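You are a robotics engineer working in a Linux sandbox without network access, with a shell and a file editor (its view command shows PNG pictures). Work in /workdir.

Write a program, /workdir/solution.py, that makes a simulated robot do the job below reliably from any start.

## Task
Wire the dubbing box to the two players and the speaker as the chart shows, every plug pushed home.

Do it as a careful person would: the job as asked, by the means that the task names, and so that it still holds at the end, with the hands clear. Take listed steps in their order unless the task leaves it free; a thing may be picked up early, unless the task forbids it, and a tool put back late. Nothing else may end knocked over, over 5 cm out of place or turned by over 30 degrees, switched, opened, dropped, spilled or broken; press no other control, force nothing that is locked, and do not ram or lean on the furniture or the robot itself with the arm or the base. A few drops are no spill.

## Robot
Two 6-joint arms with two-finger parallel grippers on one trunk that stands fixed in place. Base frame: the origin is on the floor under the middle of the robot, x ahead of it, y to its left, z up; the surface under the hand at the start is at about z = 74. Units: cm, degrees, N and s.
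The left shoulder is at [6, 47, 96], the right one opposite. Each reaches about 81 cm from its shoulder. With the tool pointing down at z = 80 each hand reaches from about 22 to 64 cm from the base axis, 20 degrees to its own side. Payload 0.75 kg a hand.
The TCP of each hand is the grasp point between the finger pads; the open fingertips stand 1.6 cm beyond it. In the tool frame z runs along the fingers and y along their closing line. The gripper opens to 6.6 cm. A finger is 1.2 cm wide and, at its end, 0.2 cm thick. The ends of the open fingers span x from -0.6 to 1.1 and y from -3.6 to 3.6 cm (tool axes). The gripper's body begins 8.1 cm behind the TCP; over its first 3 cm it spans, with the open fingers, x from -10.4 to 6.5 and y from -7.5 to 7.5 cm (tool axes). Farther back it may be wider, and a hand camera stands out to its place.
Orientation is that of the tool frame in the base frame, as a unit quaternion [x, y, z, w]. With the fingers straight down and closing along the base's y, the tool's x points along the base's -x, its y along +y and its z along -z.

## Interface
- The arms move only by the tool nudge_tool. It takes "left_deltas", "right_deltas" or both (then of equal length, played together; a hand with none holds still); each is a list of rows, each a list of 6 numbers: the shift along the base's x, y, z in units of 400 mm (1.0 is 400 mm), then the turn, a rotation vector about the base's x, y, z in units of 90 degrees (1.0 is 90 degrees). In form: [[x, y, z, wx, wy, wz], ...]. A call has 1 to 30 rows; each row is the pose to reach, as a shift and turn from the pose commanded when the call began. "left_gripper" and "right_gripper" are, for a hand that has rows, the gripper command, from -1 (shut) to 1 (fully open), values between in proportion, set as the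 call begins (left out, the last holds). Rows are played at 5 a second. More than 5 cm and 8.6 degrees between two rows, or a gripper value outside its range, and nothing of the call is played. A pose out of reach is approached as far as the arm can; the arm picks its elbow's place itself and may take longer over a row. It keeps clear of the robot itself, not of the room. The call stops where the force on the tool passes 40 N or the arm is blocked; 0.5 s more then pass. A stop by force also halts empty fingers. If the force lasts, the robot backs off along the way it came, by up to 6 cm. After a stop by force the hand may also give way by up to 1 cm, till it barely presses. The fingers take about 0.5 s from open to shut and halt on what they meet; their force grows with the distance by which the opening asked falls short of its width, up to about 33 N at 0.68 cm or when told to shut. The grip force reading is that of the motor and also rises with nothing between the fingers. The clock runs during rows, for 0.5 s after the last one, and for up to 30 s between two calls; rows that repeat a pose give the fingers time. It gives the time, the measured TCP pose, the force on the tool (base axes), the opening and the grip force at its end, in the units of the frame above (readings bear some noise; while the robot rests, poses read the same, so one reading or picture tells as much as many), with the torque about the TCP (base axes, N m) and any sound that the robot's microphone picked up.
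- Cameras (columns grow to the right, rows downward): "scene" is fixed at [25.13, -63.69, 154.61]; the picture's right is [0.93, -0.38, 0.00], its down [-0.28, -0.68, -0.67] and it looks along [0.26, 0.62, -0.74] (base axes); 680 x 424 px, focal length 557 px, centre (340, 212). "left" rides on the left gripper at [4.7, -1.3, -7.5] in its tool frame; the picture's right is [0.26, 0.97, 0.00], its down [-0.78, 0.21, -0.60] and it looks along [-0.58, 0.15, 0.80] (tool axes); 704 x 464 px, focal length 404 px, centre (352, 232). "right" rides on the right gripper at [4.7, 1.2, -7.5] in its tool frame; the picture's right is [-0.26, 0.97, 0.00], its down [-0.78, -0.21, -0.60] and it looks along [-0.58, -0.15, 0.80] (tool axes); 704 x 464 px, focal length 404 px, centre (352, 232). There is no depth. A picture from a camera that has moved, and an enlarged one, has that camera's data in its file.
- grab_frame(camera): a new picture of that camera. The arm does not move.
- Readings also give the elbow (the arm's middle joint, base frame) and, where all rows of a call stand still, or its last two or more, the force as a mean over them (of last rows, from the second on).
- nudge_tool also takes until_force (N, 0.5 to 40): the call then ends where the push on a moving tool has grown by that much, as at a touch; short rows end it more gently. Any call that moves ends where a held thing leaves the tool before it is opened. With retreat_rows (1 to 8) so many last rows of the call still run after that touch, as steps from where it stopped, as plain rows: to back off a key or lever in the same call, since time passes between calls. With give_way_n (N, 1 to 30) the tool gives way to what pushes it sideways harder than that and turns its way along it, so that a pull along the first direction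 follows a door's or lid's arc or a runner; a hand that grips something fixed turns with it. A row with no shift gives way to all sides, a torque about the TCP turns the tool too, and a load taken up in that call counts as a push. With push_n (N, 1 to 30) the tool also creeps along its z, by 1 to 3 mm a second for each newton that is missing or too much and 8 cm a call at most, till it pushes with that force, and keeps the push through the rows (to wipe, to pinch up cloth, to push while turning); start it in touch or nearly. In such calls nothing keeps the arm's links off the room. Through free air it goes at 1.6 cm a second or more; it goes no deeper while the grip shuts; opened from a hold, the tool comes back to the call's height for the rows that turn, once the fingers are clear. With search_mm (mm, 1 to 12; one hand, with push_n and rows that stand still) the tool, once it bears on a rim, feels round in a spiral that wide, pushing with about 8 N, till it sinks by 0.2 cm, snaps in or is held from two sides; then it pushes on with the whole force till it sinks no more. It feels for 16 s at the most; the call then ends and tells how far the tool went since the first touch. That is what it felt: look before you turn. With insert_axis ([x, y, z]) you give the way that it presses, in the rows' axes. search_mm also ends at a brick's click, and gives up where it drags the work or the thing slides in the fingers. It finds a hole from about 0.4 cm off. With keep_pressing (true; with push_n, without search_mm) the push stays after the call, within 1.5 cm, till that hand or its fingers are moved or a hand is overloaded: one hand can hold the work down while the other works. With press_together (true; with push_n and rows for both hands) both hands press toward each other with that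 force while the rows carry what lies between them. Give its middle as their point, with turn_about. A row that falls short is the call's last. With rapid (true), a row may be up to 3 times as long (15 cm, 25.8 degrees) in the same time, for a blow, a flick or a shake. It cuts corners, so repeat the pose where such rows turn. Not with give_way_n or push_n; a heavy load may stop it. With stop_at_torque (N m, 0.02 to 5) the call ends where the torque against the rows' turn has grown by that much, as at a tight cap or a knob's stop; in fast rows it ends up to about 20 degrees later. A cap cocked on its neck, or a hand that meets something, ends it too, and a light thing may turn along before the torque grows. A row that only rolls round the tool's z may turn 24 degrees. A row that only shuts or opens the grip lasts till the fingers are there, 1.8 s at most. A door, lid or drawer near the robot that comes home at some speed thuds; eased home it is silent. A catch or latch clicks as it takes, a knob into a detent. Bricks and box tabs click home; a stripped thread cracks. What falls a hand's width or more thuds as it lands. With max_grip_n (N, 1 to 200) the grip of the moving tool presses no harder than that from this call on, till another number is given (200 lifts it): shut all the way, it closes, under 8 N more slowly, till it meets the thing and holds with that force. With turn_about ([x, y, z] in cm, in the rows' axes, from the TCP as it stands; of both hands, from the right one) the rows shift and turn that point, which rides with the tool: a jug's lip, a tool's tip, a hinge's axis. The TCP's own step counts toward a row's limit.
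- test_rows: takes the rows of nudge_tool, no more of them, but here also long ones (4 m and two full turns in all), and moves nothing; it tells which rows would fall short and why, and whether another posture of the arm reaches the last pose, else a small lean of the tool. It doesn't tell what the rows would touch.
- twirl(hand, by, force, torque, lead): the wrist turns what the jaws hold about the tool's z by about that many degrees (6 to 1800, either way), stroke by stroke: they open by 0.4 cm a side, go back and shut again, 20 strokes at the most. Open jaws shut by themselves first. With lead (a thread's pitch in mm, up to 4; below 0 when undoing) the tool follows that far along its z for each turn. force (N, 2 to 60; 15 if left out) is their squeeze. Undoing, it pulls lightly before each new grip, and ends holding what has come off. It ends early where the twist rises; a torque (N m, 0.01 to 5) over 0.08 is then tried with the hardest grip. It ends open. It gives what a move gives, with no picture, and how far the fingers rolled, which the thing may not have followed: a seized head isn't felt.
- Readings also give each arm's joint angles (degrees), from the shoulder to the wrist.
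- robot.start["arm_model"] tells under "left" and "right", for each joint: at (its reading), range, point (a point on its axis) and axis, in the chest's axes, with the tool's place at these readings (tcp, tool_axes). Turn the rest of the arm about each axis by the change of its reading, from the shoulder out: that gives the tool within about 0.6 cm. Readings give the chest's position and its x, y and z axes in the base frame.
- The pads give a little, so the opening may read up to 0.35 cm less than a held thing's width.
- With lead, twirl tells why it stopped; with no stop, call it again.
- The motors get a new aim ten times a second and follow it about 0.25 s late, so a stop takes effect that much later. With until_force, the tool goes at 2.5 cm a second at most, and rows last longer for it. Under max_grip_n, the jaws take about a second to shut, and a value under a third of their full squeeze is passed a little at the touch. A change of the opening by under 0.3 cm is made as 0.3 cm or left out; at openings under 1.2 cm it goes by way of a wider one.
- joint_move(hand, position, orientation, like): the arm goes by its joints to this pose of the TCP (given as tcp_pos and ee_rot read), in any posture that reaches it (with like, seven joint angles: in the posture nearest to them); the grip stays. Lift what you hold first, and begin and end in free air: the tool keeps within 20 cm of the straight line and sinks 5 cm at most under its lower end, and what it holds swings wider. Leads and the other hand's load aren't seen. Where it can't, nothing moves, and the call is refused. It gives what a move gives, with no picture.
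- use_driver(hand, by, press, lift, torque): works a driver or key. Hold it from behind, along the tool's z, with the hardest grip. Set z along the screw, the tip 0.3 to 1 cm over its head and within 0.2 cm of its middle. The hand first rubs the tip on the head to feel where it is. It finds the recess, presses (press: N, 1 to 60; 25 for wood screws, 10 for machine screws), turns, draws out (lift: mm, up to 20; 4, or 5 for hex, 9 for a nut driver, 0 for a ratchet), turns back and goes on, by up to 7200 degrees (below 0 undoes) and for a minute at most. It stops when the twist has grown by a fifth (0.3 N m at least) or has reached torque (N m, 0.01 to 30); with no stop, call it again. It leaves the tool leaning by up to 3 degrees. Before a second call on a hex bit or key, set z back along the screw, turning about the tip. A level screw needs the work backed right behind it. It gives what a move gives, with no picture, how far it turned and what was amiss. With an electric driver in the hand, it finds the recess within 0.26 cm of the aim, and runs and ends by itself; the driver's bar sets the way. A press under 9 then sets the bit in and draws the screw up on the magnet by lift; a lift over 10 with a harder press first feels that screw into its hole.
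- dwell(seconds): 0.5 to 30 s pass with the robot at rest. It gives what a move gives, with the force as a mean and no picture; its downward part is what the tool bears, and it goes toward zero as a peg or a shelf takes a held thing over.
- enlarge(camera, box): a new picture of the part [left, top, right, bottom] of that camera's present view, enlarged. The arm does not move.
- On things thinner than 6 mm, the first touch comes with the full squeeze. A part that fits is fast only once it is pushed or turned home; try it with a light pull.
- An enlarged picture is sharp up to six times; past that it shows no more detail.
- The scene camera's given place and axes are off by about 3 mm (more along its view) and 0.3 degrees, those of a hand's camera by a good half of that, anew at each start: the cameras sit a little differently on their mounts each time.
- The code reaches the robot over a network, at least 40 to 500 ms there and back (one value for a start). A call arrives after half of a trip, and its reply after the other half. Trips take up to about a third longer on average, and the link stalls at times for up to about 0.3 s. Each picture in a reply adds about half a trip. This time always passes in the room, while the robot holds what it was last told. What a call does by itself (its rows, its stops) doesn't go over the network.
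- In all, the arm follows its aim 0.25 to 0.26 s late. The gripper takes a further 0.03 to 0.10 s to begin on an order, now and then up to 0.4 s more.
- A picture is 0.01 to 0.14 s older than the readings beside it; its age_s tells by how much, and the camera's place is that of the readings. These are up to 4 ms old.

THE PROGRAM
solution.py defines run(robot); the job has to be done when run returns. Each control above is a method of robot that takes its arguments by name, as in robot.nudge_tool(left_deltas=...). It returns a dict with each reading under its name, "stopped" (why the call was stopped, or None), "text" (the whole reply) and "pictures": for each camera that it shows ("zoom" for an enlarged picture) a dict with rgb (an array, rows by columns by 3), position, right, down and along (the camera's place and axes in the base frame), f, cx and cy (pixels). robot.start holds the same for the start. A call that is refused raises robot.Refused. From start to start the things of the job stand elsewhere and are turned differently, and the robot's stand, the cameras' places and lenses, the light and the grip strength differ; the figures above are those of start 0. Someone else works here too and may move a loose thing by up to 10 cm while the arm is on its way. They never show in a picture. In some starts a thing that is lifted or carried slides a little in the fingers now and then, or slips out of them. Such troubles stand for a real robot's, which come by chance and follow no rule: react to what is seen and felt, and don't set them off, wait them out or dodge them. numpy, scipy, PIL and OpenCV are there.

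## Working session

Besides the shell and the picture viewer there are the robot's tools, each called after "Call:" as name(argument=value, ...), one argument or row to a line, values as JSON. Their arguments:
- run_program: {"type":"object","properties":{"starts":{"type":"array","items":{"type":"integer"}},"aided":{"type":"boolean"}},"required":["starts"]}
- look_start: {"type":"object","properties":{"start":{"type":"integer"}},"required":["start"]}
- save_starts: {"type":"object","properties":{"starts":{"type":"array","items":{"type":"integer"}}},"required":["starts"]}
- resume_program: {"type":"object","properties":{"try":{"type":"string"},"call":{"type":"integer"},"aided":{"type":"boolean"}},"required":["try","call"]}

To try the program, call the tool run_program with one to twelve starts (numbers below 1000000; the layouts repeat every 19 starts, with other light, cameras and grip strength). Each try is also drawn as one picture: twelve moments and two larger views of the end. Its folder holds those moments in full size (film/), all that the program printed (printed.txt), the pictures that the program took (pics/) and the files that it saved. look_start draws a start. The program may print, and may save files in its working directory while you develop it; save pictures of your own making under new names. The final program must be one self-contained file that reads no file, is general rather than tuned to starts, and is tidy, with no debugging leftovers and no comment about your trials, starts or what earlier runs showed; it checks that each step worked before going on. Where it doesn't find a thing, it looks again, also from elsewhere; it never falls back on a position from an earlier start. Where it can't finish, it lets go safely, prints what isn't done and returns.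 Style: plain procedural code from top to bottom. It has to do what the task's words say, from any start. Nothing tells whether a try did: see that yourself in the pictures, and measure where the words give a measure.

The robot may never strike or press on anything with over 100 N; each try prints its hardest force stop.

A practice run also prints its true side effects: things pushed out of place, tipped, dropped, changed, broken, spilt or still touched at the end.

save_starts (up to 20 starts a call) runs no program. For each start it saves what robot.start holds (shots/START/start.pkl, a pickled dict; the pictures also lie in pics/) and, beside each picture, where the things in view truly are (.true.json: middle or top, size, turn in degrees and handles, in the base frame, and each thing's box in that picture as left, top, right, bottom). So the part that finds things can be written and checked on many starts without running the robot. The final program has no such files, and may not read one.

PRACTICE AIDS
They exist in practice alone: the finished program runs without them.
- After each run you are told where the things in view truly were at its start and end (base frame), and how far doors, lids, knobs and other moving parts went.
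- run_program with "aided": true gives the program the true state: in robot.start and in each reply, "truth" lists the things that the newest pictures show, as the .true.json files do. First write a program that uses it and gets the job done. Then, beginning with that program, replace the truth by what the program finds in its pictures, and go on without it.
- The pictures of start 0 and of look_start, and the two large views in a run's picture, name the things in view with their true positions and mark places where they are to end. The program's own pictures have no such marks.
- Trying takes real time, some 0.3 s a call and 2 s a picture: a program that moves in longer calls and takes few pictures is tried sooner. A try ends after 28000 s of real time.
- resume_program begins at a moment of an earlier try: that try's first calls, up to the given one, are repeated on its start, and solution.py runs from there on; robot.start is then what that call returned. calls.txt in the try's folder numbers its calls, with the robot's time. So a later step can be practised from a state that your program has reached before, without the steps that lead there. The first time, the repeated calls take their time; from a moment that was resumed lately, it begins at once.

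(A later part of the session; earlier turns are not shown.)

View /workdir/view/m.png

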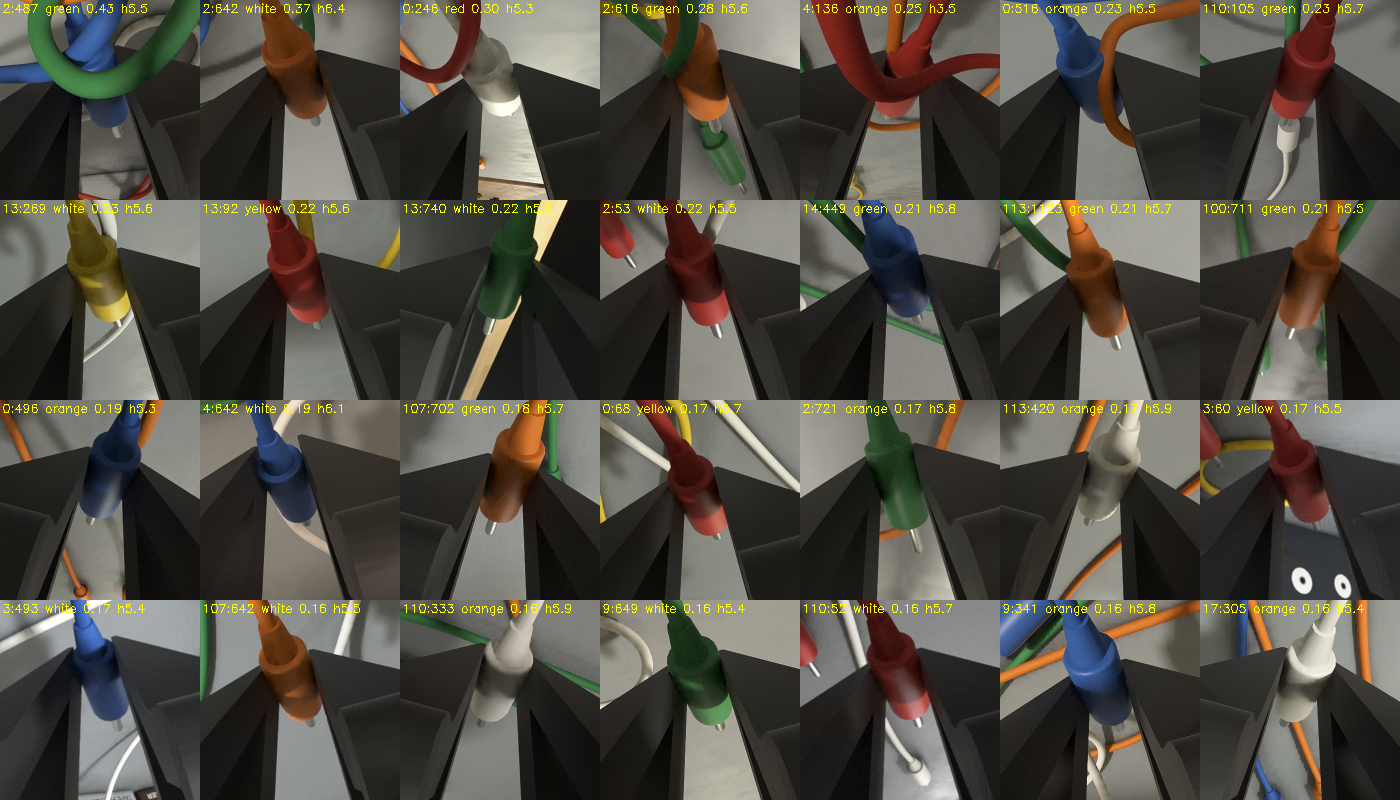

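```bash
cd /workdir && wc -l src/*.py && cat src/p1_arm.py
```

```text
   53 src/dbg.py
  289 src/p1_arm.py
  263 src/p2_sockets.py
  173 src/p3_room.py
  300 src/p4_plugs.py
  127 src/p5_a_planning.py
   91 src/p5_b_searching.py
  147 src/p5_c_handling.py
  188 src/p6_plugging.py
  132 src/p7_job.py
 1763 total
from itertools import product

import cv2
import numpy as np
from scipy import ndimage
from scipy.optimize import least_squares
from scipy.spatial.transform import Rotation

HANDS = ("left", "right")
SIDE = {"left": 1, "right": -1}
UP = np.array([0.0, 0.0, 1.0])

# The arm: lengths in cm, joint limits in the angles that forward() takes.
UPPER_ARM, FOREARM, HAND_LENGTH = 30.58, 30.0, 19.97
JOINT_LOW = np.radians([-120, -80, 29, -125, 14, -168])
JOINT_HIGH = np.radians([120, 79, 155, 125, 117, 168])
FULL_OPENING = 6.6
STIFFNESS = 100 * np.degrees([1.5, 4.0, 4.6, 0.72, 1.7, 0.4])    # N cm for each radian


# ---------------------------------------------------------------- geometry

def unit(v):
    v = np.asarray(v, float)
    return v / np.linalg.norm(v, axis=-1, keepdims=True)


def turn_matrix(vector):
    return Rotation.from_rotvec(vector).as_matrix()


def turn_vector(matrix):
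    return Rotation.from_matrix(matrix).as_rotvec()


def about(axis, angle):
    """Rotation matrices about the x (0), y (1) or z (2) axis."""
    angle = np.asarray(angle, float)
    i, j = (axis + 1) % 3, (axis + 2) % 3
    m = np.zeros(angle.shape + (3, 3))
    m[..., axis, axis] = 1
    m[..., i, i] = m[..., j, j] = np.cos(angle)
    m[..., j, i] = np.sin(angle)
    m[..., i, j] = -np.sin(angle)
    return m


def wrap(angle):
    return (angle + np.pi) % (2 * np.pi) - np.pi


def level(heading):
    return np.stack([np.cos(heading), np.sin(heading), np.zeros_like(heading)], -1)


def bearing(direction):
    return np.arctan2(direction[1], direction[0])


def tool_frame(heading, lean, roll=0.0):
    """Tool axes over a level line: the fingers lean forward along it and are rolled about it."""
    return about(2, heading) @ about(0, roll) @ about(1, np.pi - lean)


def forward(arm, q):
    """TCP and tool axes for joint angles (any number of postures at once)."""
    upper = about(2, q[..., 0]) @ about(1, q[..., 1])
    fore = upper @ about(1, q[..., 2])
    tool = fore @ about(2, q[..., 3]) @ about(1, q[..., 4]) @ about(2, q[..., 5])
    reach = UPPER_ARM * upper[..., 2] + FOREARM * fore[..., 2] + HAND_LENGTH * tool[..., 2]
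    return arm["shoulder"] + reach, tool


def inverse(arm, p, axes, near=None):
    """Joint angles for a tool pose; out of reach, those of the stretched arm."""
    wrist = p - HAND_LENGTH * axes[:, 2] - arm["shoulder"]
    out = np.hypot(wrist[0], wrist[1])
    span = np.clip(np.hypot(out, wrist[2]), 1.0, UPPER_ARM + FOREARM - 1e-6)
    swing = np.arctan2(wrist[1], wrist[0])
    lift = np.arctan2(out, wrist[2]) - np.arccos((UPPER_ARM**2 + span**2 - FOREARM**2) / (2 * UPPER_ARM * span))
    bend = np.arccos((span**2 - UPPER_ARM**2 - FOREARM**2) / (2 * UPPER_ARM * FOREARM))
    m = (about(2, swing) @ about(1, lift + bend)).T @ axes
    q = np.array([swing, lift, bend, np.arctan2(m[1, 2], m[0, 2]),
                  np.arccos(np.clip(m[2, 2], -1, 1)), np.arctan2(m[2, 1], -m[2, 0])])
    if near is not None:
        flipped = np.r_[q[:3], wrap(q[3] + np.pi), -q[4], wrap(q[5] + np.pi)]
        if np.abs(flipped - near).sum() < np.abs(q - near).sum():
            return flipped
    return q


def jacobian(arm, q, point=(0, 0, 0)):
    """Shift (cm) and turn of a point of the tool for each radian of each joint."""
    p, axes = forward(arm, q + 1e-5 * np.vstack([np.zeros(6), np.eye(6)]))
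    p = p + axes @ np.asarray(point, float)
    return np.hstack([p[1:] - p[0], turn_vector(axes[1:] @ axes[0].T)]).T / 1e-5


# ---------------------------------------------------------------- arms and cameras

def camera_axes(picture):
    axes = np.stack([picture["right"], picture["down"], picture["along"]], 1)
    return Rotation.from_matrix(axes).as_matrix()


def new_arm(robot, hand):
    """All that is known about one arm. Its joint and camera errors are measured later."""
    model, picture = robot.start["arm_model"][hand], robot.start["pictures"][hand]
    chest = np.array(robot.start["chest position"])
    tool = Rotation.from_matrix(np.array(model["tool_axes"]).T).as_matrix()
    arm = {"robot": robot, "hand": hand, "side": SIDE[hand], "shoulder": chest + model["point"][1],
           "eye": tool.T @ (picture["position"] - chest - model["tcp"]),
           "eye_axes": tool.T @ camera_axes(picture), "error": np.zeros(12),
           "f": picture["f"], "size": np.array(picture["rgb"].shape[1::-1]),
           "load": np.zeros(6), "held": None, "parked": False, "heard": set()}
    take_readings(arm, robot.start)
    arm["aim"] = arm["read"]
    return arm


def take_readings(arm, reply):
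    hand = arm["hand"]
    read = np.array(reply[hand + "_joint angles"])[[0, 1, 3, 4, 5, 6]]
    rough = np.radians(read * [-arm["side"], 1, 1, -arm["side"], 1, -arm["side"]])
    axes = Rotation.from_quat(reply[hand + "_ee_rot"]).as_matrix()
    arm["read"] = inverse(arm, np.array(reply[hand + "_tcp_pos"]), axes, rough)
    arm["force"] = np.array(reply.get(hand + "_mean force", reply[hand + "_force"]))
    arm["torque"] = np.array(reply[hand + "_torque"])
    arm["opening"] = reply[hand + "_opening"]
    arm["stopped"] = reply["stopped"]
    arm["heard"] |= {sound for sound in ("snap", "pop") if sound in reply["text"]}
    arm["told"] = reply["text"]  #DBG


def joints(arm):
    return arm["read"] + arm["error"][:6]


def tool_pose(arm):
    return forward(arm, joints(arm))


def eye_pose(arm, read, error):
    """Where the hand's camera truly is at these joint readings."""
    p, axes = forward(arm, read + error[:6])
    return p + axes @ (arm["eye"] + error[6:9]), axes @ turn_matrix(error[9:]) @ arm["eye_axes"]


def place_view(view):
    arm = view["arm"]
    view["at"], view["axes"] = eye_pose(arm, view["read"], arm["error"])
    view["tool"] = forward(arm, view["read"] + arm["error"][:6])
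    return view


def make_view(arm, picture):
    axes = camera_axes(picture) @ arm["eye_axes"].T
    read = inverse(arm, picture["position"] - axes @ arm["eye"], axes, arm["read"])
    return place_view({"arm": arm, "read": read, "rgb": picture["rgb"], "f": picture["f"], "opening": arm["opening"],
                       "centre": np.array([picture["cx"], picture["cy"]]) - 0.5})


def look(arm):
    return make_view(arm, arm["robot"].grab_frame(camera=arm["hand"])["pictures"][arm["hand"]])


def look_enlarged(arm, spot, times):
    """An enlarged picture of what lies round a spot."""
    at, axes = eye_pose(arm, arm["read"], arm["error"])
    half = arm["size"] / (2 * times)
    pixel = project({"at": at, "axes": axes, "f": arm["f"], "centre": arm["size"] / 2}, spot)
    pixel = np.clip(pixel, half, arm["size"] - half)
    box = [int(round(edge)) for edge in np.r_[pixel - half, pixel + half]]
    return make_view(arm, arm["robot"].enlarge(camera=arm["hand"], box=box)["pictures"]["zoom"])


def project(view, points):
    local = (np.asarray(points) - view["at"]) @ view["axes"]
    return view["centre"] + view["f"] * local[..., :2] / np.maximum(local[..., 2:], 0.05)


def sample(image, pixels):
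    """The image's values at fractional pixels; zero outside it."""
    flat = np.clip(pixels, -9, 9999).reshape(pixels.shape[0], -1, 2).astype(np.float32)
    return cv2.remap(image, flat, None, cv2.INTER_LINEAR).reshape(pixels.shape[:-1] + image.shape[2:])


# ---------------------------------------------------------------- moving

def play(arm, q):
    """By how much friction holds each joint back; it grows with the arm's reach."""
    out = np.linalg.norm((forward(arm, q)[0] - arm["shoulder"])[:2])
    return np.radians([0.26, 0.35 + 0.0092 * out, 0.15 + 0.004 * out, 0.08, 0.06, 0.2])


def gone_limp(arm, lag):
    """Whether the motors pull far less than they would at this lag: an overloaded arm may drop its aim without notice."""
    torques = -np.r_[arm["force"], 100 * arm["torque"]] @ jacobian(arm, arm["read"])
    strain = STIFFNESS @ lag**2
    return strain > 25 and torques @ lag < 0.35 * strain


def drive(arm, aims, opening=None, touching=False, **options):
    """Send the motors' aim through these joint angles, and keep track of how far the joints trail it."""
    hand, before = arm["hand"], arm["read"]
    p, axes = forward(arm, np.vstack([arm["aim"], aims]))
    rows = np.hstack([(p[1:] - p[0]) / 40, turn_vector(axes[1:] @ axes[0].T) / (np.pi / 2)])
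    options[hand + "_deltas"] = rows.round(7).tolist()
    if opening is not None:
        options[hand + "_gripper"] = float(np.clip(2 * opening / FULL_OPENING - 1, -1, 1))
    try:
        take_readings(arm, arm["robot"].nudge_tool(**options))
    except arm["robot"].Refused:
        D("   !! REFUSED", traceback.format_exc()[-80:])  #DBG
        arm["stopped"] = "refused"
    moved, lag = arm["read"] - before, aims[-1] - arm["read"]
    notes = [l for l in arm["told"].split("\n") if not l.startswith(("left", "right", "chest", "clock", "stops so"))]  #DBG
    if notes: D("   !!", hand, notes, tool_pose(arm)[0])  #DBG
    if touching and gone_limp(arm, lag):
        D("   !! limp", np.degrees(lag), arm["force"], arm["stopped"])  #DBG
        arm["stopped"] = "limp"
    if arm["stopped"]:
        lag = arm["load"] = np.zeros(6)
    elif not touching:
        sliding, slack = np.clip(moved / np.radians(0.15), -1, 1) ** 3, play(arm, arm["read"])
        expected = sliding * slack + (1 - np.abs(sliding)) * np.clip(lag, -slack, slack)
        trust = 0.6 - 0.25 * np.abs(sliding) + np.abs(moved).max() / np.radians(40)
        lag += np.minimum(trust, 1) * (expected - lag)
    arm["aim"] = arm["read"] + lag
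    return not arm["stopped"]


def grip(arm, opening, **options):
    return drive(arm, [arm["aim"]] * 2, opening, touching=True, **options)


def in_rows(arm, first, last):
    """The aims that lead from one to another in steps no longer than a row may be."""
    p, axes = forward(arm, np.array([first, last]))
    length = max(np.linalg.norm(p[1] - p[0]) / 4.7, np.linalg.norm(turn_vector(axes[1] @ axes[0].T)) / 0.14)
    return list(np.linspace(first, last, int(length) + 2)[1:])


def follow(arm, postures, load=None, **options):
    """Move through true postures, the first being the present one, leading each joint by its friction.

    load is the further lead that makes the tool press on something; it changes evenly along the way."""
    lead = np.clip((arm["aim"] - arm["load"] - arm["read"]) / play(arm, postures[0]), -1, 1)
    loads = np.linspace(arm["load"], np.zeros(6) if load is None else load, len(postures))
    aims = [arm["aim"]]
    for before, q, pressing in zip(postures, postures[1:], loads[1:]):
        lead = np.clip(lead + (q - before) / np.radians(0.025), -1, 1)
        if len(aims) == 1:
            aims += in_rows(arm, aims[0], arm["read"] + lead * play(arm, before) + loads[0])
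        aims += in_rows(arm, aims[-1], q - arm["error"][:6] + lead * play(arm, q) + pressing)
    aims, arm["load"] = aims[1:] + aims[-1:], loads[-1]
    return all(drive(arm, aims[first:first + 30], touching=load is not None or first + 30 < len(aims), **options)
               for first in range(0, len(aims), 30))


def move(arm, *poses, step=2.0, **options):
    """Move the tool along straight lines through the poses."""
    postures = [joints(arm)]
    p, axes = tool_pose(arm)
    for goal, goal_axes in poses:
        shift, turn = goal - p, turn_vector(goal_axes @ axes.T)
        count = int(max(np.linalg.norm(shift) / step, np.linalg.norm(turn) / np.radians(6))) + 1
        for part in np.arange(1, count + 1) / count:
            postures.append(inverse(arm, p + part * shift, turn_matrix(part * turn) @ axes, postures[-1]))
        p, axes = goal, goal_axes
    return follow(arm, postures, **options)


def shift_tool(arm, shift, **options):
    p, axes = tool_pose(arm)
    return move(arm, (p + shift, axes), **options)


def lead_for(arm, point, force):
    """How far the motors' aim must lead the joints for a point of the tool to press with this force."""
    return force @ jacobian(arm, joints(arm), point)[:3] / STIFFNESS


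def ease_off(arm):
    """Take the push off. After a hard push a small step comes first, which shows whether the arm still holds its aim."""
    if np.linalg.norm(arm["force"]) > 30:
        drive(arm, [0.92 * arm["aim"] + 0.08 * arm["read"]], touching=True)
    arm["load"] = np.zeros(6)
    drive(arm, in_rows(arm, arm["aim"], arm["read"]) + [arm["read"]], touching=True)
```

```bash
cd /workdir && cat src/p5_c_handling.py src/p7_job.py
```

```text
# ---------------------------------------------------------------- taking and laying down

HIGHEST_LIFT = 56.0
SNAG = 7            # N; a rise of the pull that tells of a caught cord
LIGHT_GRIP = 6      # N; a lead that catches on something slips out of this grip before it can drag a unit along


def grip_place(cell, plug):
    """How far along its body a plug is best taken, with the least of other cords in the fingers' way."""
    view = plug["sights"][0][0]
    mask, places = lead_mask(cell, view), np.array([-0.4, -0.65, -0.1, -0.9])
    taken = np.array([clutter(view, mask, plug["middle"] + s * plug["axis"], plug["axis"], 0.85) for s in places])
    D("  clutter", taken)  #DBG
    return places[np.argmin(taken + 0.2 * np.abs(places - places[0]))]


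def close_on(arm, p, axes):
    """Lower the open fingers to a pose and shut them. False if they don't get there."""
    above = p + 1.4 * unit(UP - axes[2, 1] * axes[:, 1])
    for _ in range(3):
        if not move(arm, (above, axes), opening=PICK_OPENING):
            return False
        aside = abs((tool_pose(arm)[0] - p) @ axes[:, 1])
        if aside < 0.2:
            break
    if aside > 0.6 or not move(arm, (p, axes), step=0.6, load=np.zeros(6)):
        return False
    D("  down", (tool_pose(arm)[0] - p) @ axes, (tool_pose(arm)[0] - p)[2], arm["force"])  #DBG
    return -1.0 < (tool_pose(arm)[0] - p)[2] < 0.65 and grip(arm, 0)


def pick_up(cell, arm, plug, lean, backwards, roll):
    """Take a lying plug by its body and lift it."""
    held = dict(ideal_hold(lean, backwards, grip_place(cell, plug)), colour=plug["colour"])
    p, axes = holding_pose(held, plug["middle"], plug["axis"], roll)
    if not travel(cell, arm, p + 1.3 * (UP - axes[:, 2]), axes, 3.0):
        return False
    view = look(arm)
    sight = (view, colour_signal(view, plug["colour"])[0])
    again = fit_lying(cell, plug["sights"] + [sight], plug["colour"], plug["middle"], plug["axis"])
    D("  pick refit", again["middle"] - plug["middle"], "h", again["middle"][2] - cell["table"], "pitch", again["axis"][2], again["match"], plug["match"])  #DBG
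    if again["match"] < 0.62 * plug["match"]:
        return False
    p, axes = above_table(cell, *holding_pose(held, again["middle"] - 0.1 * UP, again["axis"], roll), -0.3 - 0.5 * abs(roll))
    if not close_on(arm, p, axes) or not 0.95 < arm["opening"] < 1.4:
        D("  bad grip", arm["opening"])  #DBG
        let_go(arm)
        return False
    arm["held"] = dict(held, middle=held["middle"] - max((tool_pose(arm)[0] - p)[2], 0) * UP @ axes)
    return shift_tool(arm, 2 * (UP - axes[:, 2]), step=1.0) and measure_held(arm)


def let_go(arm):
    """Open the fingers a little and draw them back."""
    arm["held"] = None
    for _ in range(3):
        if arm["opening"] < PICK_OPENING - 0.4:
            grip(arm, PICK_OPENING, max_grip_n=200)
    return shift_tool(arm, 1.2 * UP - 2.8 * tool_pose(arm)[1][:, 2], step=1.0)


def carry(cell, arm, p, axes):
    """Lift the held plug till its lead hangs clear of the others. Come down to a pose so that the cord is laid out behind."""
    colour = arm["held"]["colour"]
    over = p - min(0.3 * CORD_LENGTH[colour], 15) * unit(axes @ arm["held"]["axis"] * [1, 1, 0])
    over[0] = max(over[0] - max(12 - clearance(cell, over), 0), min(p[0], PLATFORM_FRONT + 16))
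    out = (over - arm["shoulder"]) * [1, 1, 0]
    over -= unit(out) * max(np.linalg.norm(out) - max(np.linalg.norm((p - arm["shoulder"])[:2]), 48), 0)
    tops = np.array([tool_pose(arm)[0], over])
    cell["last seen"][colour][-1] = over
    for top in tops:
        top[2] = cell["table"] + min(CORD_LENGTH[colour] + 11, HIGHEST_LIFT) / (1 + cell["slips"] % 3)
        while slack(cell, colour, top) < 6 + 0.15 * CORD_LENGTH[colour] and top[2] > cell["table"] + CRUISE_HEIGHT:
            top[2] -= 1
    D("  carry", tops[0].round(), tops[1].round(), p.round())  #DBG
    arrived = go_round(cell, arm, p, axes, 0, tops, max_grip_n=LIGHT_GRIP)
    grip(arm, 0, max_grip_n=200)
    return arrived and arm["opening"] > 0.15


def lay_down(cell, arm, plan):
    """Lay the held plug on the table: at a handy place, or failing that, where it lay."""
    plug = plan["plug"]
    back = holding_pose(arm["held"], plug["middle"], plug["axis"], plan["grasp"][2])
    for pose in (plan_laying(cell, arm, plan), back):
        if pose and arm["opening"] > 0.15 and carry(cell, arm, pose[0] + 3 * UP, pose[1]):
            move(arm, above_table(cell, *pose, 0.3), step=0.8, load=np.zeros(6))
            return True
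    return False


def plan_tow(cell, view, plug):
    """The arm, the tool pose and the pull with which to draw a plug into the open by its cord."""
    colour, mask = plug["colour"], lead_mask(cell, view)
    cord = trace_cord(cell, view, colour, plug["middle"] + SLEEVE_END * plug["axis"], bearing(-plug["axis"]))
    best = (np.inf,)
    for k in range(2, len(cord) - 1):
        axis = unit(cord[k - 1] - cord[k + 1])
        cost = 0.15 * k + 10 * clutter(view, mask, cord[k], axis, 0.6) + 3 * tries(cell, cord[k])
        for arm, lean, backwards in product(cell["arms"].values(), np.radians([0, 20, -20]), (False, True)):
            if cost < best[0]:
                held = ideal_hold(lean, backwards, 0.0)
                taking, roll = best_roll(cell, arm, held, cord[k] + 0.3 * UP, axis, (0, 6, -6), 80)
                taking += cost + abs(lean) + 0.5 * arm["parked"]
                if taking < best[0]:
                    best = (taking, k, arm, *holding_pose(held, cord[k] + 0.3 * UP, axis, roll))
    D("  tow", len(cord), best[:2])  #DBG
    if best[0] == np.inf:
        return None
    _, k, arm, p, axes = best
    points, pulls, unseen = hand_points(PICK_OPENING), [], plug.get("unseen", 0)
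    origin, tail = plug["middle"] + unseen * plug["axis"], unseen + k - SLEEVE_END
    for length, heading in product((9, 13, 17, 24), np.radians(range(0, 360, 20))):
        pull = length * level(heading)
        towards, spare = cord[k] + pull - origin, slack(cell, colour, cord[k] + pull) - tail
        drawn = np.linalg.norm(towards) - tail
        after = origin + max(drawn, 0) * unit(towards)
        cost = max(awkwardness(cell, arm, p + part * pull + lift * UP, axes, points) for part, lift in ((0.4, 2), (1, 0)))
        cost += 0.3 * max(abs(after[0] - middle_line(cell)) - 4, 0) + 0.1 * max(12 - abs(after[1]), abs(after[1]) - 35, 0)
        cost += 0.5 * max(7 - drawn, 0) + max(3 - spare, 0) + 0.08 * length
        pulls.append((cost if spare > 0 else np.inf, pull))
    cost, pull = min(pulls, key=lambda option: option[0])
    D("  pull", cost, cord[k], pull)  #DBG
    return (arm, p, axes, pull) if cost < np.inf else None


def tow(cell, plug):
    """Draw a plug that can't be taken as it lies into the open. The pull ends if the cord catches."""
    view = look_down(cell, plug["middle"] - 7 * plug["axis"])
    plan = view and plan_tow(cell, view, plug)
    if not plan:
        return False
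    arm, p, axes, pull = plan
    cell["tried"].append(p + axes @ GRIP_POINT)
    if not travel(cell, arm, p + 2.5 * UP, axes, PICK_OPENING):
        return False
    p, axes = above_table(cell, p - UP, axes, -0.3)
    taken = close_on(arm, p, axes) and arm["opening"] < 0.55
    D("  cord grip", tool_pose(arm)[0] - p, arm["opening"], arm["force"], taken)  #DBG
    if taken:
        move(arm, (p + 2 * UP, axes), (p + 2 * UP + 2 * unit(pull), axes), step=1.2, max_grip_n=LIGHT_GRIP)
        move(arm, (p + pull + 2 * UP, axes), until_force=SNAG)
        D("  towed", arm["opening"])  #DBG
        cell["last seen"][plug["colour"]].append(plug["middle"] + 0.7 * pull)
    return let_go(arm) and taken


# ---------------------------------------------------------------- the job

# The wiring chart: each lead's two sockets. The leads are listed in the order in which they are laid.
CHART = {"red": ("tape RIGHT", "port 1"), "yellow": ("video VIDEO", "port 6"), "white": ("tape LEFT", "port 2"),
         "blue": ("video LEFT", "port 5"), "orange": ("video RIGHT", "port 4"), "green": ("speaker INPUT", "port 3")}

# Poses of the left hand from which it surveys the units (x, y, z, heading, lean, roll); the right hand's are mirrored.
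SURVEY = [(28, 38, 97, 0, 10, 0), (28, 25, 100, -40, 0, 0), (30, 20, 92, -45, 25, 0),
          (31, 2, 92, -15, 20, -30), (30, 10, 95, 35, 10, 0), (30, 22, 90, 0, 25, 15)]


def survey(cell):
    """Look at the units from several sides with both hands; find the sockets and the arms' errors."""
    arms = cell["arms"].values()
    for arm in arms:
        arm["parked"] = move(arm, parking_pose(arm), step=3.5, opening=FULL_OPENING)
    for change in ((0, 0, 0, 0, 0, 0), (3, 5, 1, 8, 4, 0), (-2, -4, 3, -5, -6, 0)):
        for arm in arms:
            for pose in np.add(SURVEY, change) * [1, arm["side"], 1, arm["side"], 1, arm["side"]]:
                move(arm, (pose[:3], tool_frame(*np.radians(pose[3:]))), step=3.5)
                view = look(arm)
                cell["views"].append(dict(view, collars=find_collars(view)))
            arm["parked"] = move(arm, parking_pose(arm), step=3.5)
            arm["cast"] = white_balance(cell["views"][-len(SURVEY):])
        found = calibrate(cell) and np.bincount(SOCKET_UNIT, cell["sightings"]).min() >= 2
        if "fit" in cell: D("survey", found, "table", cell["table"], cell["sightings"], (cell["units"] * [1, 1, 57.3]).ravel(), cell["fit"][1].mean())  #DBG
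        if found:
            return True
    return False


def look_over_table(cell):
    """Note where the plugs of all leads lie."""
    for view in sweep(cell, [np.array([middle_line(cell), y, cell["table"]]) for y in (26, -26)]):
        for colour, spots in cell["last seen"].items():
            for plug in find_lying(cell, view, colour):
                if plug["sureness"] > 0.82 and all(np.linalg.norm((plug["middle"] - spot)[:2]) > 1.6 for spot in spots):
                    spots.append(plug["middle"])
        if all(len(spots) >= 2 for spots in cell["last seen"].values()):
            break
    D("overview", {colour: len(spots) for colour, spots in cell["last seen"].items()})  #DBG


def confirm(cell, plan, sockets):
    """Look closely at the chosen plug with the hand that is to take it, and plan anew. None if it is not there."""
    for only in (False, True):
        if plan["cost"] == np.inf:
            break
        arm = plan["arm"]
        plug = look_closely(cell, arm, plan["plug"], plan["grasp"][1])
        plan = plug and plan_move(cell, [plug], sockets, [arm["hand"]] if only else HANDS)
        if plan is None or plan["arm"] is arm:
            break
    return plan


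def carry_out(cell, plan):
    """Take a plug and plug it in, or lay it down where it can be taken better."""
    arm, plug, k = plan["arm"], plan["plug"], plan["socket"]
    if pick_up(cell, arm, plug, *plan["grasp"]) and plan["direct"] and plug_in(cell, arm, k):
        if not cell["plugged"][k]:
            press_home(cell, k, plug["colour"])
    elif not arm["held"]:
        cell["tried"].append(plug["middle"])
    else:
        if not lay_down(cell, arm, plan):
            D(" LOST")  #DBG
            cell["slips"] += 1
        cell["last seen"][plug["colour"]].append(tool_pose(arm)[0])
        let_go(arm)


def wire_lead(cell, colour, heading):
    """Plug in the ends of one lead that are still loose; heading is the side from which they are looked for."""
    mirages, cell["tried"], cell["slips"], hauls = [], [], 0, 0
    for _ in range(14):
        SAVE(cell)  #DBG
        sockets = [k for k in cell["wiring"][colour] if k not in cell["plugged"]]
        if not sockets:
            return
        plugs = find_plugs(cell, colour, len(sockets), mirages, heading)
        if not plugs:
            hauls += 1
            seated = [k for k in cell["wiring"][colour] if k in cell["plugged"]]
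            if hauls > 2 or not seated or not tow(cell, follow_cord(cell, colour, seated[0])):
                return
            continue
        first = plan_move(cell, plugs, sockets)
        if first is None:
            return
        cell["last seen"][colour] = [plug["middle"] for plug in sorted(plugs, key=lambda plug: plug is first["plug"])]
        plan = confirm(cell, first, sockets)
        if plan: D(" PLAN", colour, plan["arm"]["hand"], "direct" if plan["direct"] else "for " + plan["plugger"]["hand"], SOCKET_NAME[plan["socket"]], np.degrees(plan["grasp"]), plan["cost"])  #DBG
        if plan is None:
            mirages.append(first["plug"]["middle"])
        elif plan["cost"] == np.inf or tries(cell, plan["plug"]["middle"]) % 3 == 2:
            cell["tried"].append(plan["plug"]["middle"])
            tow(cell, plan["plug"])
        else:
            carry_out(cell, plan)


def left_to_do(cell):
    return ["%s lead in %s" % (colour, SOCKET_NAME[k]) for colour, sockets in cell["wiring"].items() for k in sockets
            if not cell["plugged"].get(k)]


def run(robot):
    # "plugged" tells, for each socket that holds a plug, whether the plug is home.
    cell = {"arms": {hand: new_arm(robot, hand) for hand in HANDS}, "table": 74.0, "views": [], "plugged": {},
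            "wiring": {colour: [SOCKET_NAME.index(name) for name in names] for colour, names in CHART.items()},
            "last seen": {colour: [] for colour in CHART}}
    if not survey(cell):
        print("Not done: the sockets were not found, so nothing is wired.")
        return
    look_over_table(cell)
    colour_of = {k: colour for colour, sockets in cell["wiring"].items() for k in sockets}
    for heading in np.radians([0, 45, -45, 0]):
        for colour in CHART:
            wire_lead(cell, colour, heading)
        D("ROUND", left_to_do(cell))  #DBG
        for k in sorted(cell["plugged"]):
            press_home(cell, k, colour_of[k])
        if not left_to_do(cell):
            break
    for arm in cell["arms"].values():
        if not arm["parked"] and not park(cell, arm):
            shift_tool(arm, 12 * UP)
    D("END", left_to_do(cell), "cpu", time.process_time())  #DBG
    print("Not done: " + ", ".join(left_to_do(cell)) if left_to_do(cell) else "All twelve plugs are home.")
```

```bash
cd /workdir && cat src/p6_plugging.py src/p5_b_searching.py
```

```text
# ---------------------------------------------------------------- plugging in

PIN_LENGTH = PIN_TIP - BODY_FRONT
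BODY_PUSH, SLEEVE_PUSH = 20.0, 36.0     # the hardest push (N) with the fingers on a plug's body, and behind it


def sits_well(held):
    """Whether a plug sits deep enough in the fingers, and stands out of them far enough, to be pushed in."""
    offset = GRIP_POINT - held["middle"]
    along = offset @ held["axis"]
    return -1.6 < along < 0.45 and (offset - along * held["axis"])[2] > -0.6 and 0.15 < lean_of(held) < 0.85


def pin_offset(arm, socket):
    """Where the held plug's tip is from the socket's mouth: into the panel, to the left, up."""
    p, axes = tool_pose(arm)
    return (p + axes @ (arm["held"]["middle"] + PIN_TIP * arm["held"]["axis"]) - socket["place"]) @ socket["axes"]


def pin_pose(arm, socket, offset):
    into = socket["axes"][:, 0]
    return holding_pose(arm["held"], socket["place"] + socket["axes"] @ offset - PIN_TIP * into, into, socket["roll"])


def line_up(arm, socket):
    """Bring the pin before the hole in short steps, all one way, so that no joint has to turn back at the end."""
    for _ in range(4):
        for depth in (-1.2, -0.95, -0.7, -0.48, -0.28):
            if not move(arm, pin_pose(arm, socket, [depth, 0, 0])):
                return False
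            D("    hover", pin_offset(arm, socket))  #DBG
        if np.linalg.norm(pin_offset(arm, socket)[1:]) < 0.15:
            break
    return True


def enter(arm, socket):
    """Start the pin into its hole with a light push. False if it bears on the panel."""
    for depth, force in ((0.15, 0), (0.45, 1), (0.65, 3), (0.7, 6)):
        load = lead_for(arm, GRIP_POINT, force * socket["axes"][:, 0])
        going = move(arm, pin_pose(arm, socket, [min(depth, pin_offset(arm, socket)[0] + 0.45), 0, 0]), step=0.25, load=load)
        reached, *aside = pin_offset(arm, socket)
        D("    enter", force, pin_offset(arm, socket), arm["force"] @ socket["axes"])  #DBG
        if not going or reached > 0.55 or (force and np.linalg.norm(aside) > 0.3):
            break
    return reached > 0.38


def push(arm, into, force, hardest, farthest):
    """Push the plug in the fingers harder step by step, steering against drift. True when it is heard to snap home."""
    start, gone, steer = tool_pose(arm)[0], 0.0, np.zeros(3)
    axes0 = tool_pose(arm)[1]  #DBG
    for _ in range(24):
        last = "snap" in arm["heard"]
        going = shift_tool(arm, 0.12 * into, load=lead_for(arm, GRIP_POINT, force * into + steer))
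        moved = tool_pose(arm)[0] - start
        D("    push", force, moved @ about(2, bearing(into)), arm["force"] @ about(2, bearing(into)), arm["opening"], steer[1:], np.degrees(turn_vector(tool_pose(arm)[1] @ axes0.T)).round())  #DBG
        force += 3 * ("snap" not in arm["heard"] and moved @ into - gone < 0.22)
        gone = moved @ into
        steer = np.clip(steer - 8 * (moved - gone * into), -0.2 * force, 0.2 * force)
        if last or not going or force > hardest or gone > farthest or arm["opening"] < 0.3:
            break
    ease_off(arm)
    return "snap" in arm["heard"]


def plug_in(cell, arm, k):
    """Carry the held plug to a socket, push it in and let go of it. False if it is still in the fingers, or lost."""
    lost_sight, panel = False, None
    arm["heard"].discard("snap")
    for attempt in range(7):
        cost, roll = plugging(cell, arm, arm["held"], k)
        if cost == np.inf:
            cost, roll = plugging(cell, arm, arm["held"], k, 0.5)
        if cost == np.inf or not sits_well(arm["held"]):
            D("  can't plug", cost, sits_well(arm["held"]))  #DBG
            return False
        socket = {"place": cell["sockets"][k], "axes": socket_axes(cell, k), "roll": roll}
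        into = socket["axes"][:, 0]
        p, axes = pin_pose(arm, socket, about(0, roll) @ [-1.5 - 0.8 * lost_sight, 0.55 * arm["side"] * (-1) ** (attempt // 2 + 1), -0.6])
        if attempt == 0 and not carry(cell, arm, p - 2 * into + 2 * UP, axes):
            return False
        if not (arm["opening"] > 0.9 and move(arm, (p, axes)) and measure_held(arm) and sits_well(arm["held"])):
            return False
        view = look_enlarged(arm, socket["place"], 3.0)
        place, seen = measure_collar(view, socket["place"], bearing(into), SOCKET_SHADE[k], 0.8 + 0.8 * lost_sight)
        D("  collar", SOCKET_NAME[k], (place - cell["sockets"][k]) @ socket["axes"], seen, "roll", np.degrees(roll), "cost", cost, np.degrees(joints(arm)).round())  #DBG
        lost_sight = seen < 0.33
        if lost_sight:
            if shift_tool(arm, 2.5 * UP - 3 * into):
                locate_unit(cell, look(arm), SOCKET_UNIT[k])
            continue
        if np.linalg.norm((place - socket["place"])[:2]) > 0.9 and attempt < 4:
            shift_unit(cell, SOCKET_UNIT[k], place - socket["place"])
            continue
        ray = unit(place - view["at"])
        socket["place"] = place + ray * (0.15 if panel is None else (panel - place @ into) / (ray @ into))
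        if not line_up(arm, socket):
            continue
        if enter(arm, socket):
            cell["plugged"][k] = push(arm, into, 5.0, BODY_PUSH, PIN_LENGTH + 0.6 - pin_offset(arm, socket)[0])
            shift_unit(cell, SOCKET_UNIT[k], max(pin_offset(arm, socket)[0] - PIN_LENGTH - 0.3, 0) * into)
            D("  HOME", arm["hand"], arm["held"]["colour"], k, attempt, cell["plugged"][k], pin_offset(arm, socket))  #DBG
            let_go(arm)
            return True
        ease_off(arm)
        offset = pin_offset(arm, socket)
        panel = socket["place"] @ into + np.clip(offset[0] - 0.03, -0.2, 0.2)
        move(arm, pin_pose(arm, socket, offset * [0, 1, 1] - [1, 0, 0]), step=0.5)
    return False


def look_at_socket(cell, k):
    """A picture of a socket from above, by the arm that has the better view of it."""
    heading = cell["units"][SOCKET_UNIT[k], 2]
    options = [(vantage(cell, arm, seated_middle(cell, k), 16, heading, np.radians(15), 5.5), arm)
               for arm in cell["arms"].values()]
    (cost, p, axes), arm = min(options, key=lambda option: option[0][0] + 1.5 * option[1]["parked"])
    return look(arm) if cost < np.inf and travel(cell, arm, p, axes, 5.5) else None


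def inspect(cell, k, colour):
    """Look at a socket and note if it is empty, or if its plug is plainly not home. Returns the plug, if it shows."""
    view = look_at_socket(cell, k)
    if view is None:
        return None
    empty = locate_unit(cell, view, SOCKET_UNIT[k])
    plug = find_standing(cell, view, k, colour)
    D("  inspect", SOCKET_NAME[k], cell["plugged"][k], "empty", np.array(empty), "gap", plug["gap"], "match", plug["match"], "rim", plug["rim"], (plug["middle"] - seated_middle(cell, k)) @ socket_axes(cell, k), plug["axis"] @ socket_axes(cell, k))  #DBG
    if plug["match"] > 0.6:
        if min(plug["match"], plug["rim"]) > 0.85 and plug["gap"] > 0.25:
            cell["plugged"][k] = False
        moved = plug["middle"] + (BODY_FRONT + plug["gap"]) * plug["axis"] - cell["sockets"][k]
        if min(plug["match"], plug["rim"]) > 0.8 and np.linalg.norm(moved[:2]) > 0.7:
            shift_unit(cell, SOCKET_UNIT[k], moved)
        return plug
    if k in empty:
        del cell["plugged"][k]
    return None


def push_by_sleeve(cell, k, plug):
    """Push a standing plug in, with the fingers round its sleeve and against its body. True if they got to push."""
    around = dict(cell, plugged=[other for other in cell["plugged"] if other != k])
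    options = []
    for arm, lean in product(cell["arms"].values(), PLUGGING_LEANS):
        held = ideal_hold(lean, False, -2.6)
        held["middle"] -= [0, 0, 0.45]
        cost, roll = plugging(around, arm, held, k)
        options.append((cost + 3 * abs(lean - PLUGGING_LEANS[0]) + arm["parked"], arm, held, roll))
    cost, arm, held, roll = min(options, key=lambda option: option[0])
    p, axes = holding_pose(held, plug["middle"], unit(plug["axis"] * [1, 1, 0]), roll)
    if cost == np.inf or not travel(around, arm, p - 2.8 * axes[:, 2], axes, 3.0):
        return False
    plug = find_standing(cell, look(arm), k, plug["colour"])
    D("  above", plug["gap"], plug["match"], plug["rim"], np.degrees(roll), cost)  #DBG
    if min(plug["match"], plug["rim"]) < 0.5:
        return False
    into = unit(plug["axis"] * [1, 1, 0])
    p, axes = holding_pose(held, plug["middle"], plug["axis"], roll)
    arm["heard"].discard("snap")
    taken = close_on(arm, p, axes) and 0.3 < arm["opening"] < 1.0
    D("  sleeve", arm["hand"][0], (tool_pose(arm)[0] - p) @ axes, arm["opening"], plug["gap"])  #DBG
    if taken:
        look_enlarged(arm, plug["middle"], 1.7)  #DBG
        before = tool_pose(arm)[0]
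        cell["plugged"][k] = push(arm, into, 9.0, SLEEVE_PUSH, plug["gap"] + 2.0)
        shift_unit(cell, SOCKET_UNIT[k], max((tool_pose(arm)[0] - before) @ into - plug["gap"] - 0.7, 0) * into)
        look_enlarged(arm, plug["middle"], 1.7)  #DBG
    D("  pressed", cell["plugged"][k], arm["opening"])  #DBG
    let_go(arm)
    return taken


def press_home(cell, k, colour):
    """See to it that the plug in a socket is home: heard to snap, or pushed hard and seen to lie against its collar."""
    pushed = False
    for _ in range(4):
        plug = inspect(cell, k, colour)
        if plug and pushed and abs(plug["gap"]) < 0.07 and min(plug["match"], plug["rim"]) > 0.8:
            cell["plugged"][k] = True
        if plug is None or cell["plugged"][k]:
            return
        pushed = push_by_sleeve(cell, k, plug)
        if cell["plugged"][k]:
            return


# ---------------------------------------------------------------- searching the table

def look_down(cell, spot, heading=0.0):
    """A picture of the table round a spot, by whichever arm has the better view of it."""
    spot = np.array([max(spot[0] - 2, PLATFORM_FRONT + 1.5), spot[1], cell["table"]])
    spot[0] -= np.clip(3 - clearance(cell, spot), 0, 10)
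    lean = np.radians(np.interp(spot[0] - PLATFORM_FRONT, [2, 12], [-36, -12]))
    options = [(vantage(cell, arm, spot, 28, heading, lean, FULL_OPENING), arm) for arm in cell["arms"].values()
               if arm["side"] * spot[1] > -16]
    (cost, p, axes), arm = min(options, key=lambda option: option[0][0] + 1.5 * option[1]["parked"])
    return look(arm) if cost < np.inf and travel(cell, arm, p, axes, FULL_OPENING) else None


def sweep(cell, hints, heading=0.0):
    """Pictures that together show the whole table in front of the units, beginning with the hinted spots."""
    grid = np.array([(x, y, cell["table"]) for x in np.arange(PLATFORM_FRONT + 2, 64, 3) for y in range(-62, 51, 4)])
    hints = np.array([np.r_[hint[:2], cell["table"]] for hint in hints])
    unseen = np.vstack([hints, grid[np.abs(clearance(cell, grid) - 20.5) < 17.5]])
    margin = np.array([[1.5, 2.5, 0], [1.5, -2.5, 0], [-1.5, 2.5, 0], [-1.5, -2.5, 0], [0, 0, 0]])
    while len(unseen):
        far = np.linalg.norm(unseen[:, None] - hints, axis=2).min(1)
        spot = unseen[far.argmin()]
        if far.min() > 0:
            spot = unseen[np.linalg.norm(unseen - spot, axis=1) < 14].mean(0)
        view = look_down(cell, spot, heading)
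        apart = np.linalg.norm(unseen - spot, axis=1)
        seen = apart < apart.min() + 4
        if view:
            seen |= in_sight(cell, view, unseen[:, None] + margin).all(1) & (unit(unseen - view["at"])[:, 2] < -0.65)
            yield view
        unseen = unseen[~seen]


def loose_plugs(cell, view, colour):
    """The plugs of a colour in a picture, without those that stand in sockets."""
    seated = np.array([seated_middle(cell, k) - view["at"] for k in cell["wiring"][colour] if k in cell["plugged"]])
    return [plug for plug in find_lying(cell, view, colour)
            if all(np.linalg.norm(np.cross(ray, unit(plug["middle"] - view["at"]))) > 1.6 for ray in seated)]


def find_plugs(cell, colour, count, mirages, heading=0.0):
    """Look for a lead's loose plugs: where they were last seen and, if none is there, all over the table."""
    hints = cell["last seen"][colour][::-1] or [np.array([middle_line(cell), 0, cell["table"]])]
    plugs = []
    number = 0  #DBG
    for number, view in enumerate(sweep(cell, hints, heading), 1):
        for plug in loose_plugs(cell, view, colour):
            if sum(np.linalg.norm(plug["middle"] - other) < 2 for other in mirages) < 1 + (plug["sureness"] > 0.9):
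                same = [other for other in plugs if np.linalg.norm((plug["middle"] - other["middle"])[:2]) < 1.2]
                if not same:
                    plugs.append(plug)
                elif plug["sureness"] > same[0]["sureness"]:
                    same[0].update(plug)
        sure = sum(plug["sureness"] > 0.8 for plug in plugs)
        if sure >= count or (sure and number >= len(hints)) or (plugs and colour != "white" and number > len(hints)):
            break
    plugs = sorted(plugs, key=lambda plug: -plug["sureness"])
    D(" found", colour, number, [(f["middle"].round(1), int(np.degrees(bearing(f["axis"]))), round(float(f["sureness"]), 2)) for f in plugs[:3]], TRUE(colour))  #DBG
    return plugs[:count]


def look_closely(cell, arm, plug, backwards):
    """The plug as seen from just above it, or None if it is not there."""
    heading = bearing(plug["axis"]) + np.pi * backwards
    cost, p, axes = vantage(cell, arm, plug["middle"], 15, heading, 0, 5.0)
    if cost == np.inf or not travel(cell, arm, p, axes, 5.0):
        return None
    found = loose_plugs(cell, look(arm), plug["colour"])
    D("  close", cost, [(f["middle"], int(np.degrees(bearing(f["axis"]))), round(float(f["sureness"]), 2)) for f in found[:3]], TRUE(plug["colour"]))  #DBG
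    found = [(np.linalg.norm(other["middle"] - plug["middle"]), other) for other in found
             if other["sureness"] > (0.7 if plug["colour"] == "white" else 0.6)]
    gap, nearest = min(found, key=lambda pair: pair[0] - 10 * pair[1]["sureness"], default=(np.inf, None))
    return nearest if gap < 5 else None


def follow_cord(cell, colour, k):
    """Follow a cord by eye from its socket; the pose that a plug would have where it is last seen."""
    into = socket_axes(cell, k)[:, 0]
    cord = [seated_middle(cell, k) + (SLEEVE_END + s) * into for s in (1, 0)]
    for _ in range(6):
        heading = bearing(cord[-1] - cord[-2])
        view = look_down(cell, cord[-1] + 7 * level(heading))
        more = trace_cord(cell, view, colour, cord[-1], heading) if view else []
        if len(more) < 4 or len(cord) > CORD_LENGTH[colour]:
            break
        cord = (cord[:-1] + list(more))[:CORD_LENGTH[colour] + 1]
    axis = unit(cord[-1] - cord[-2])
    D("  followed", len(cord), cord[-1], axis)  #DBG
    return {"colour": colour, "middle": cord[-1] - SLEEVE_END * axis, "axis": axis, "unseen": CORD_LENGTH[colour] + 1 - len(cord)}
```

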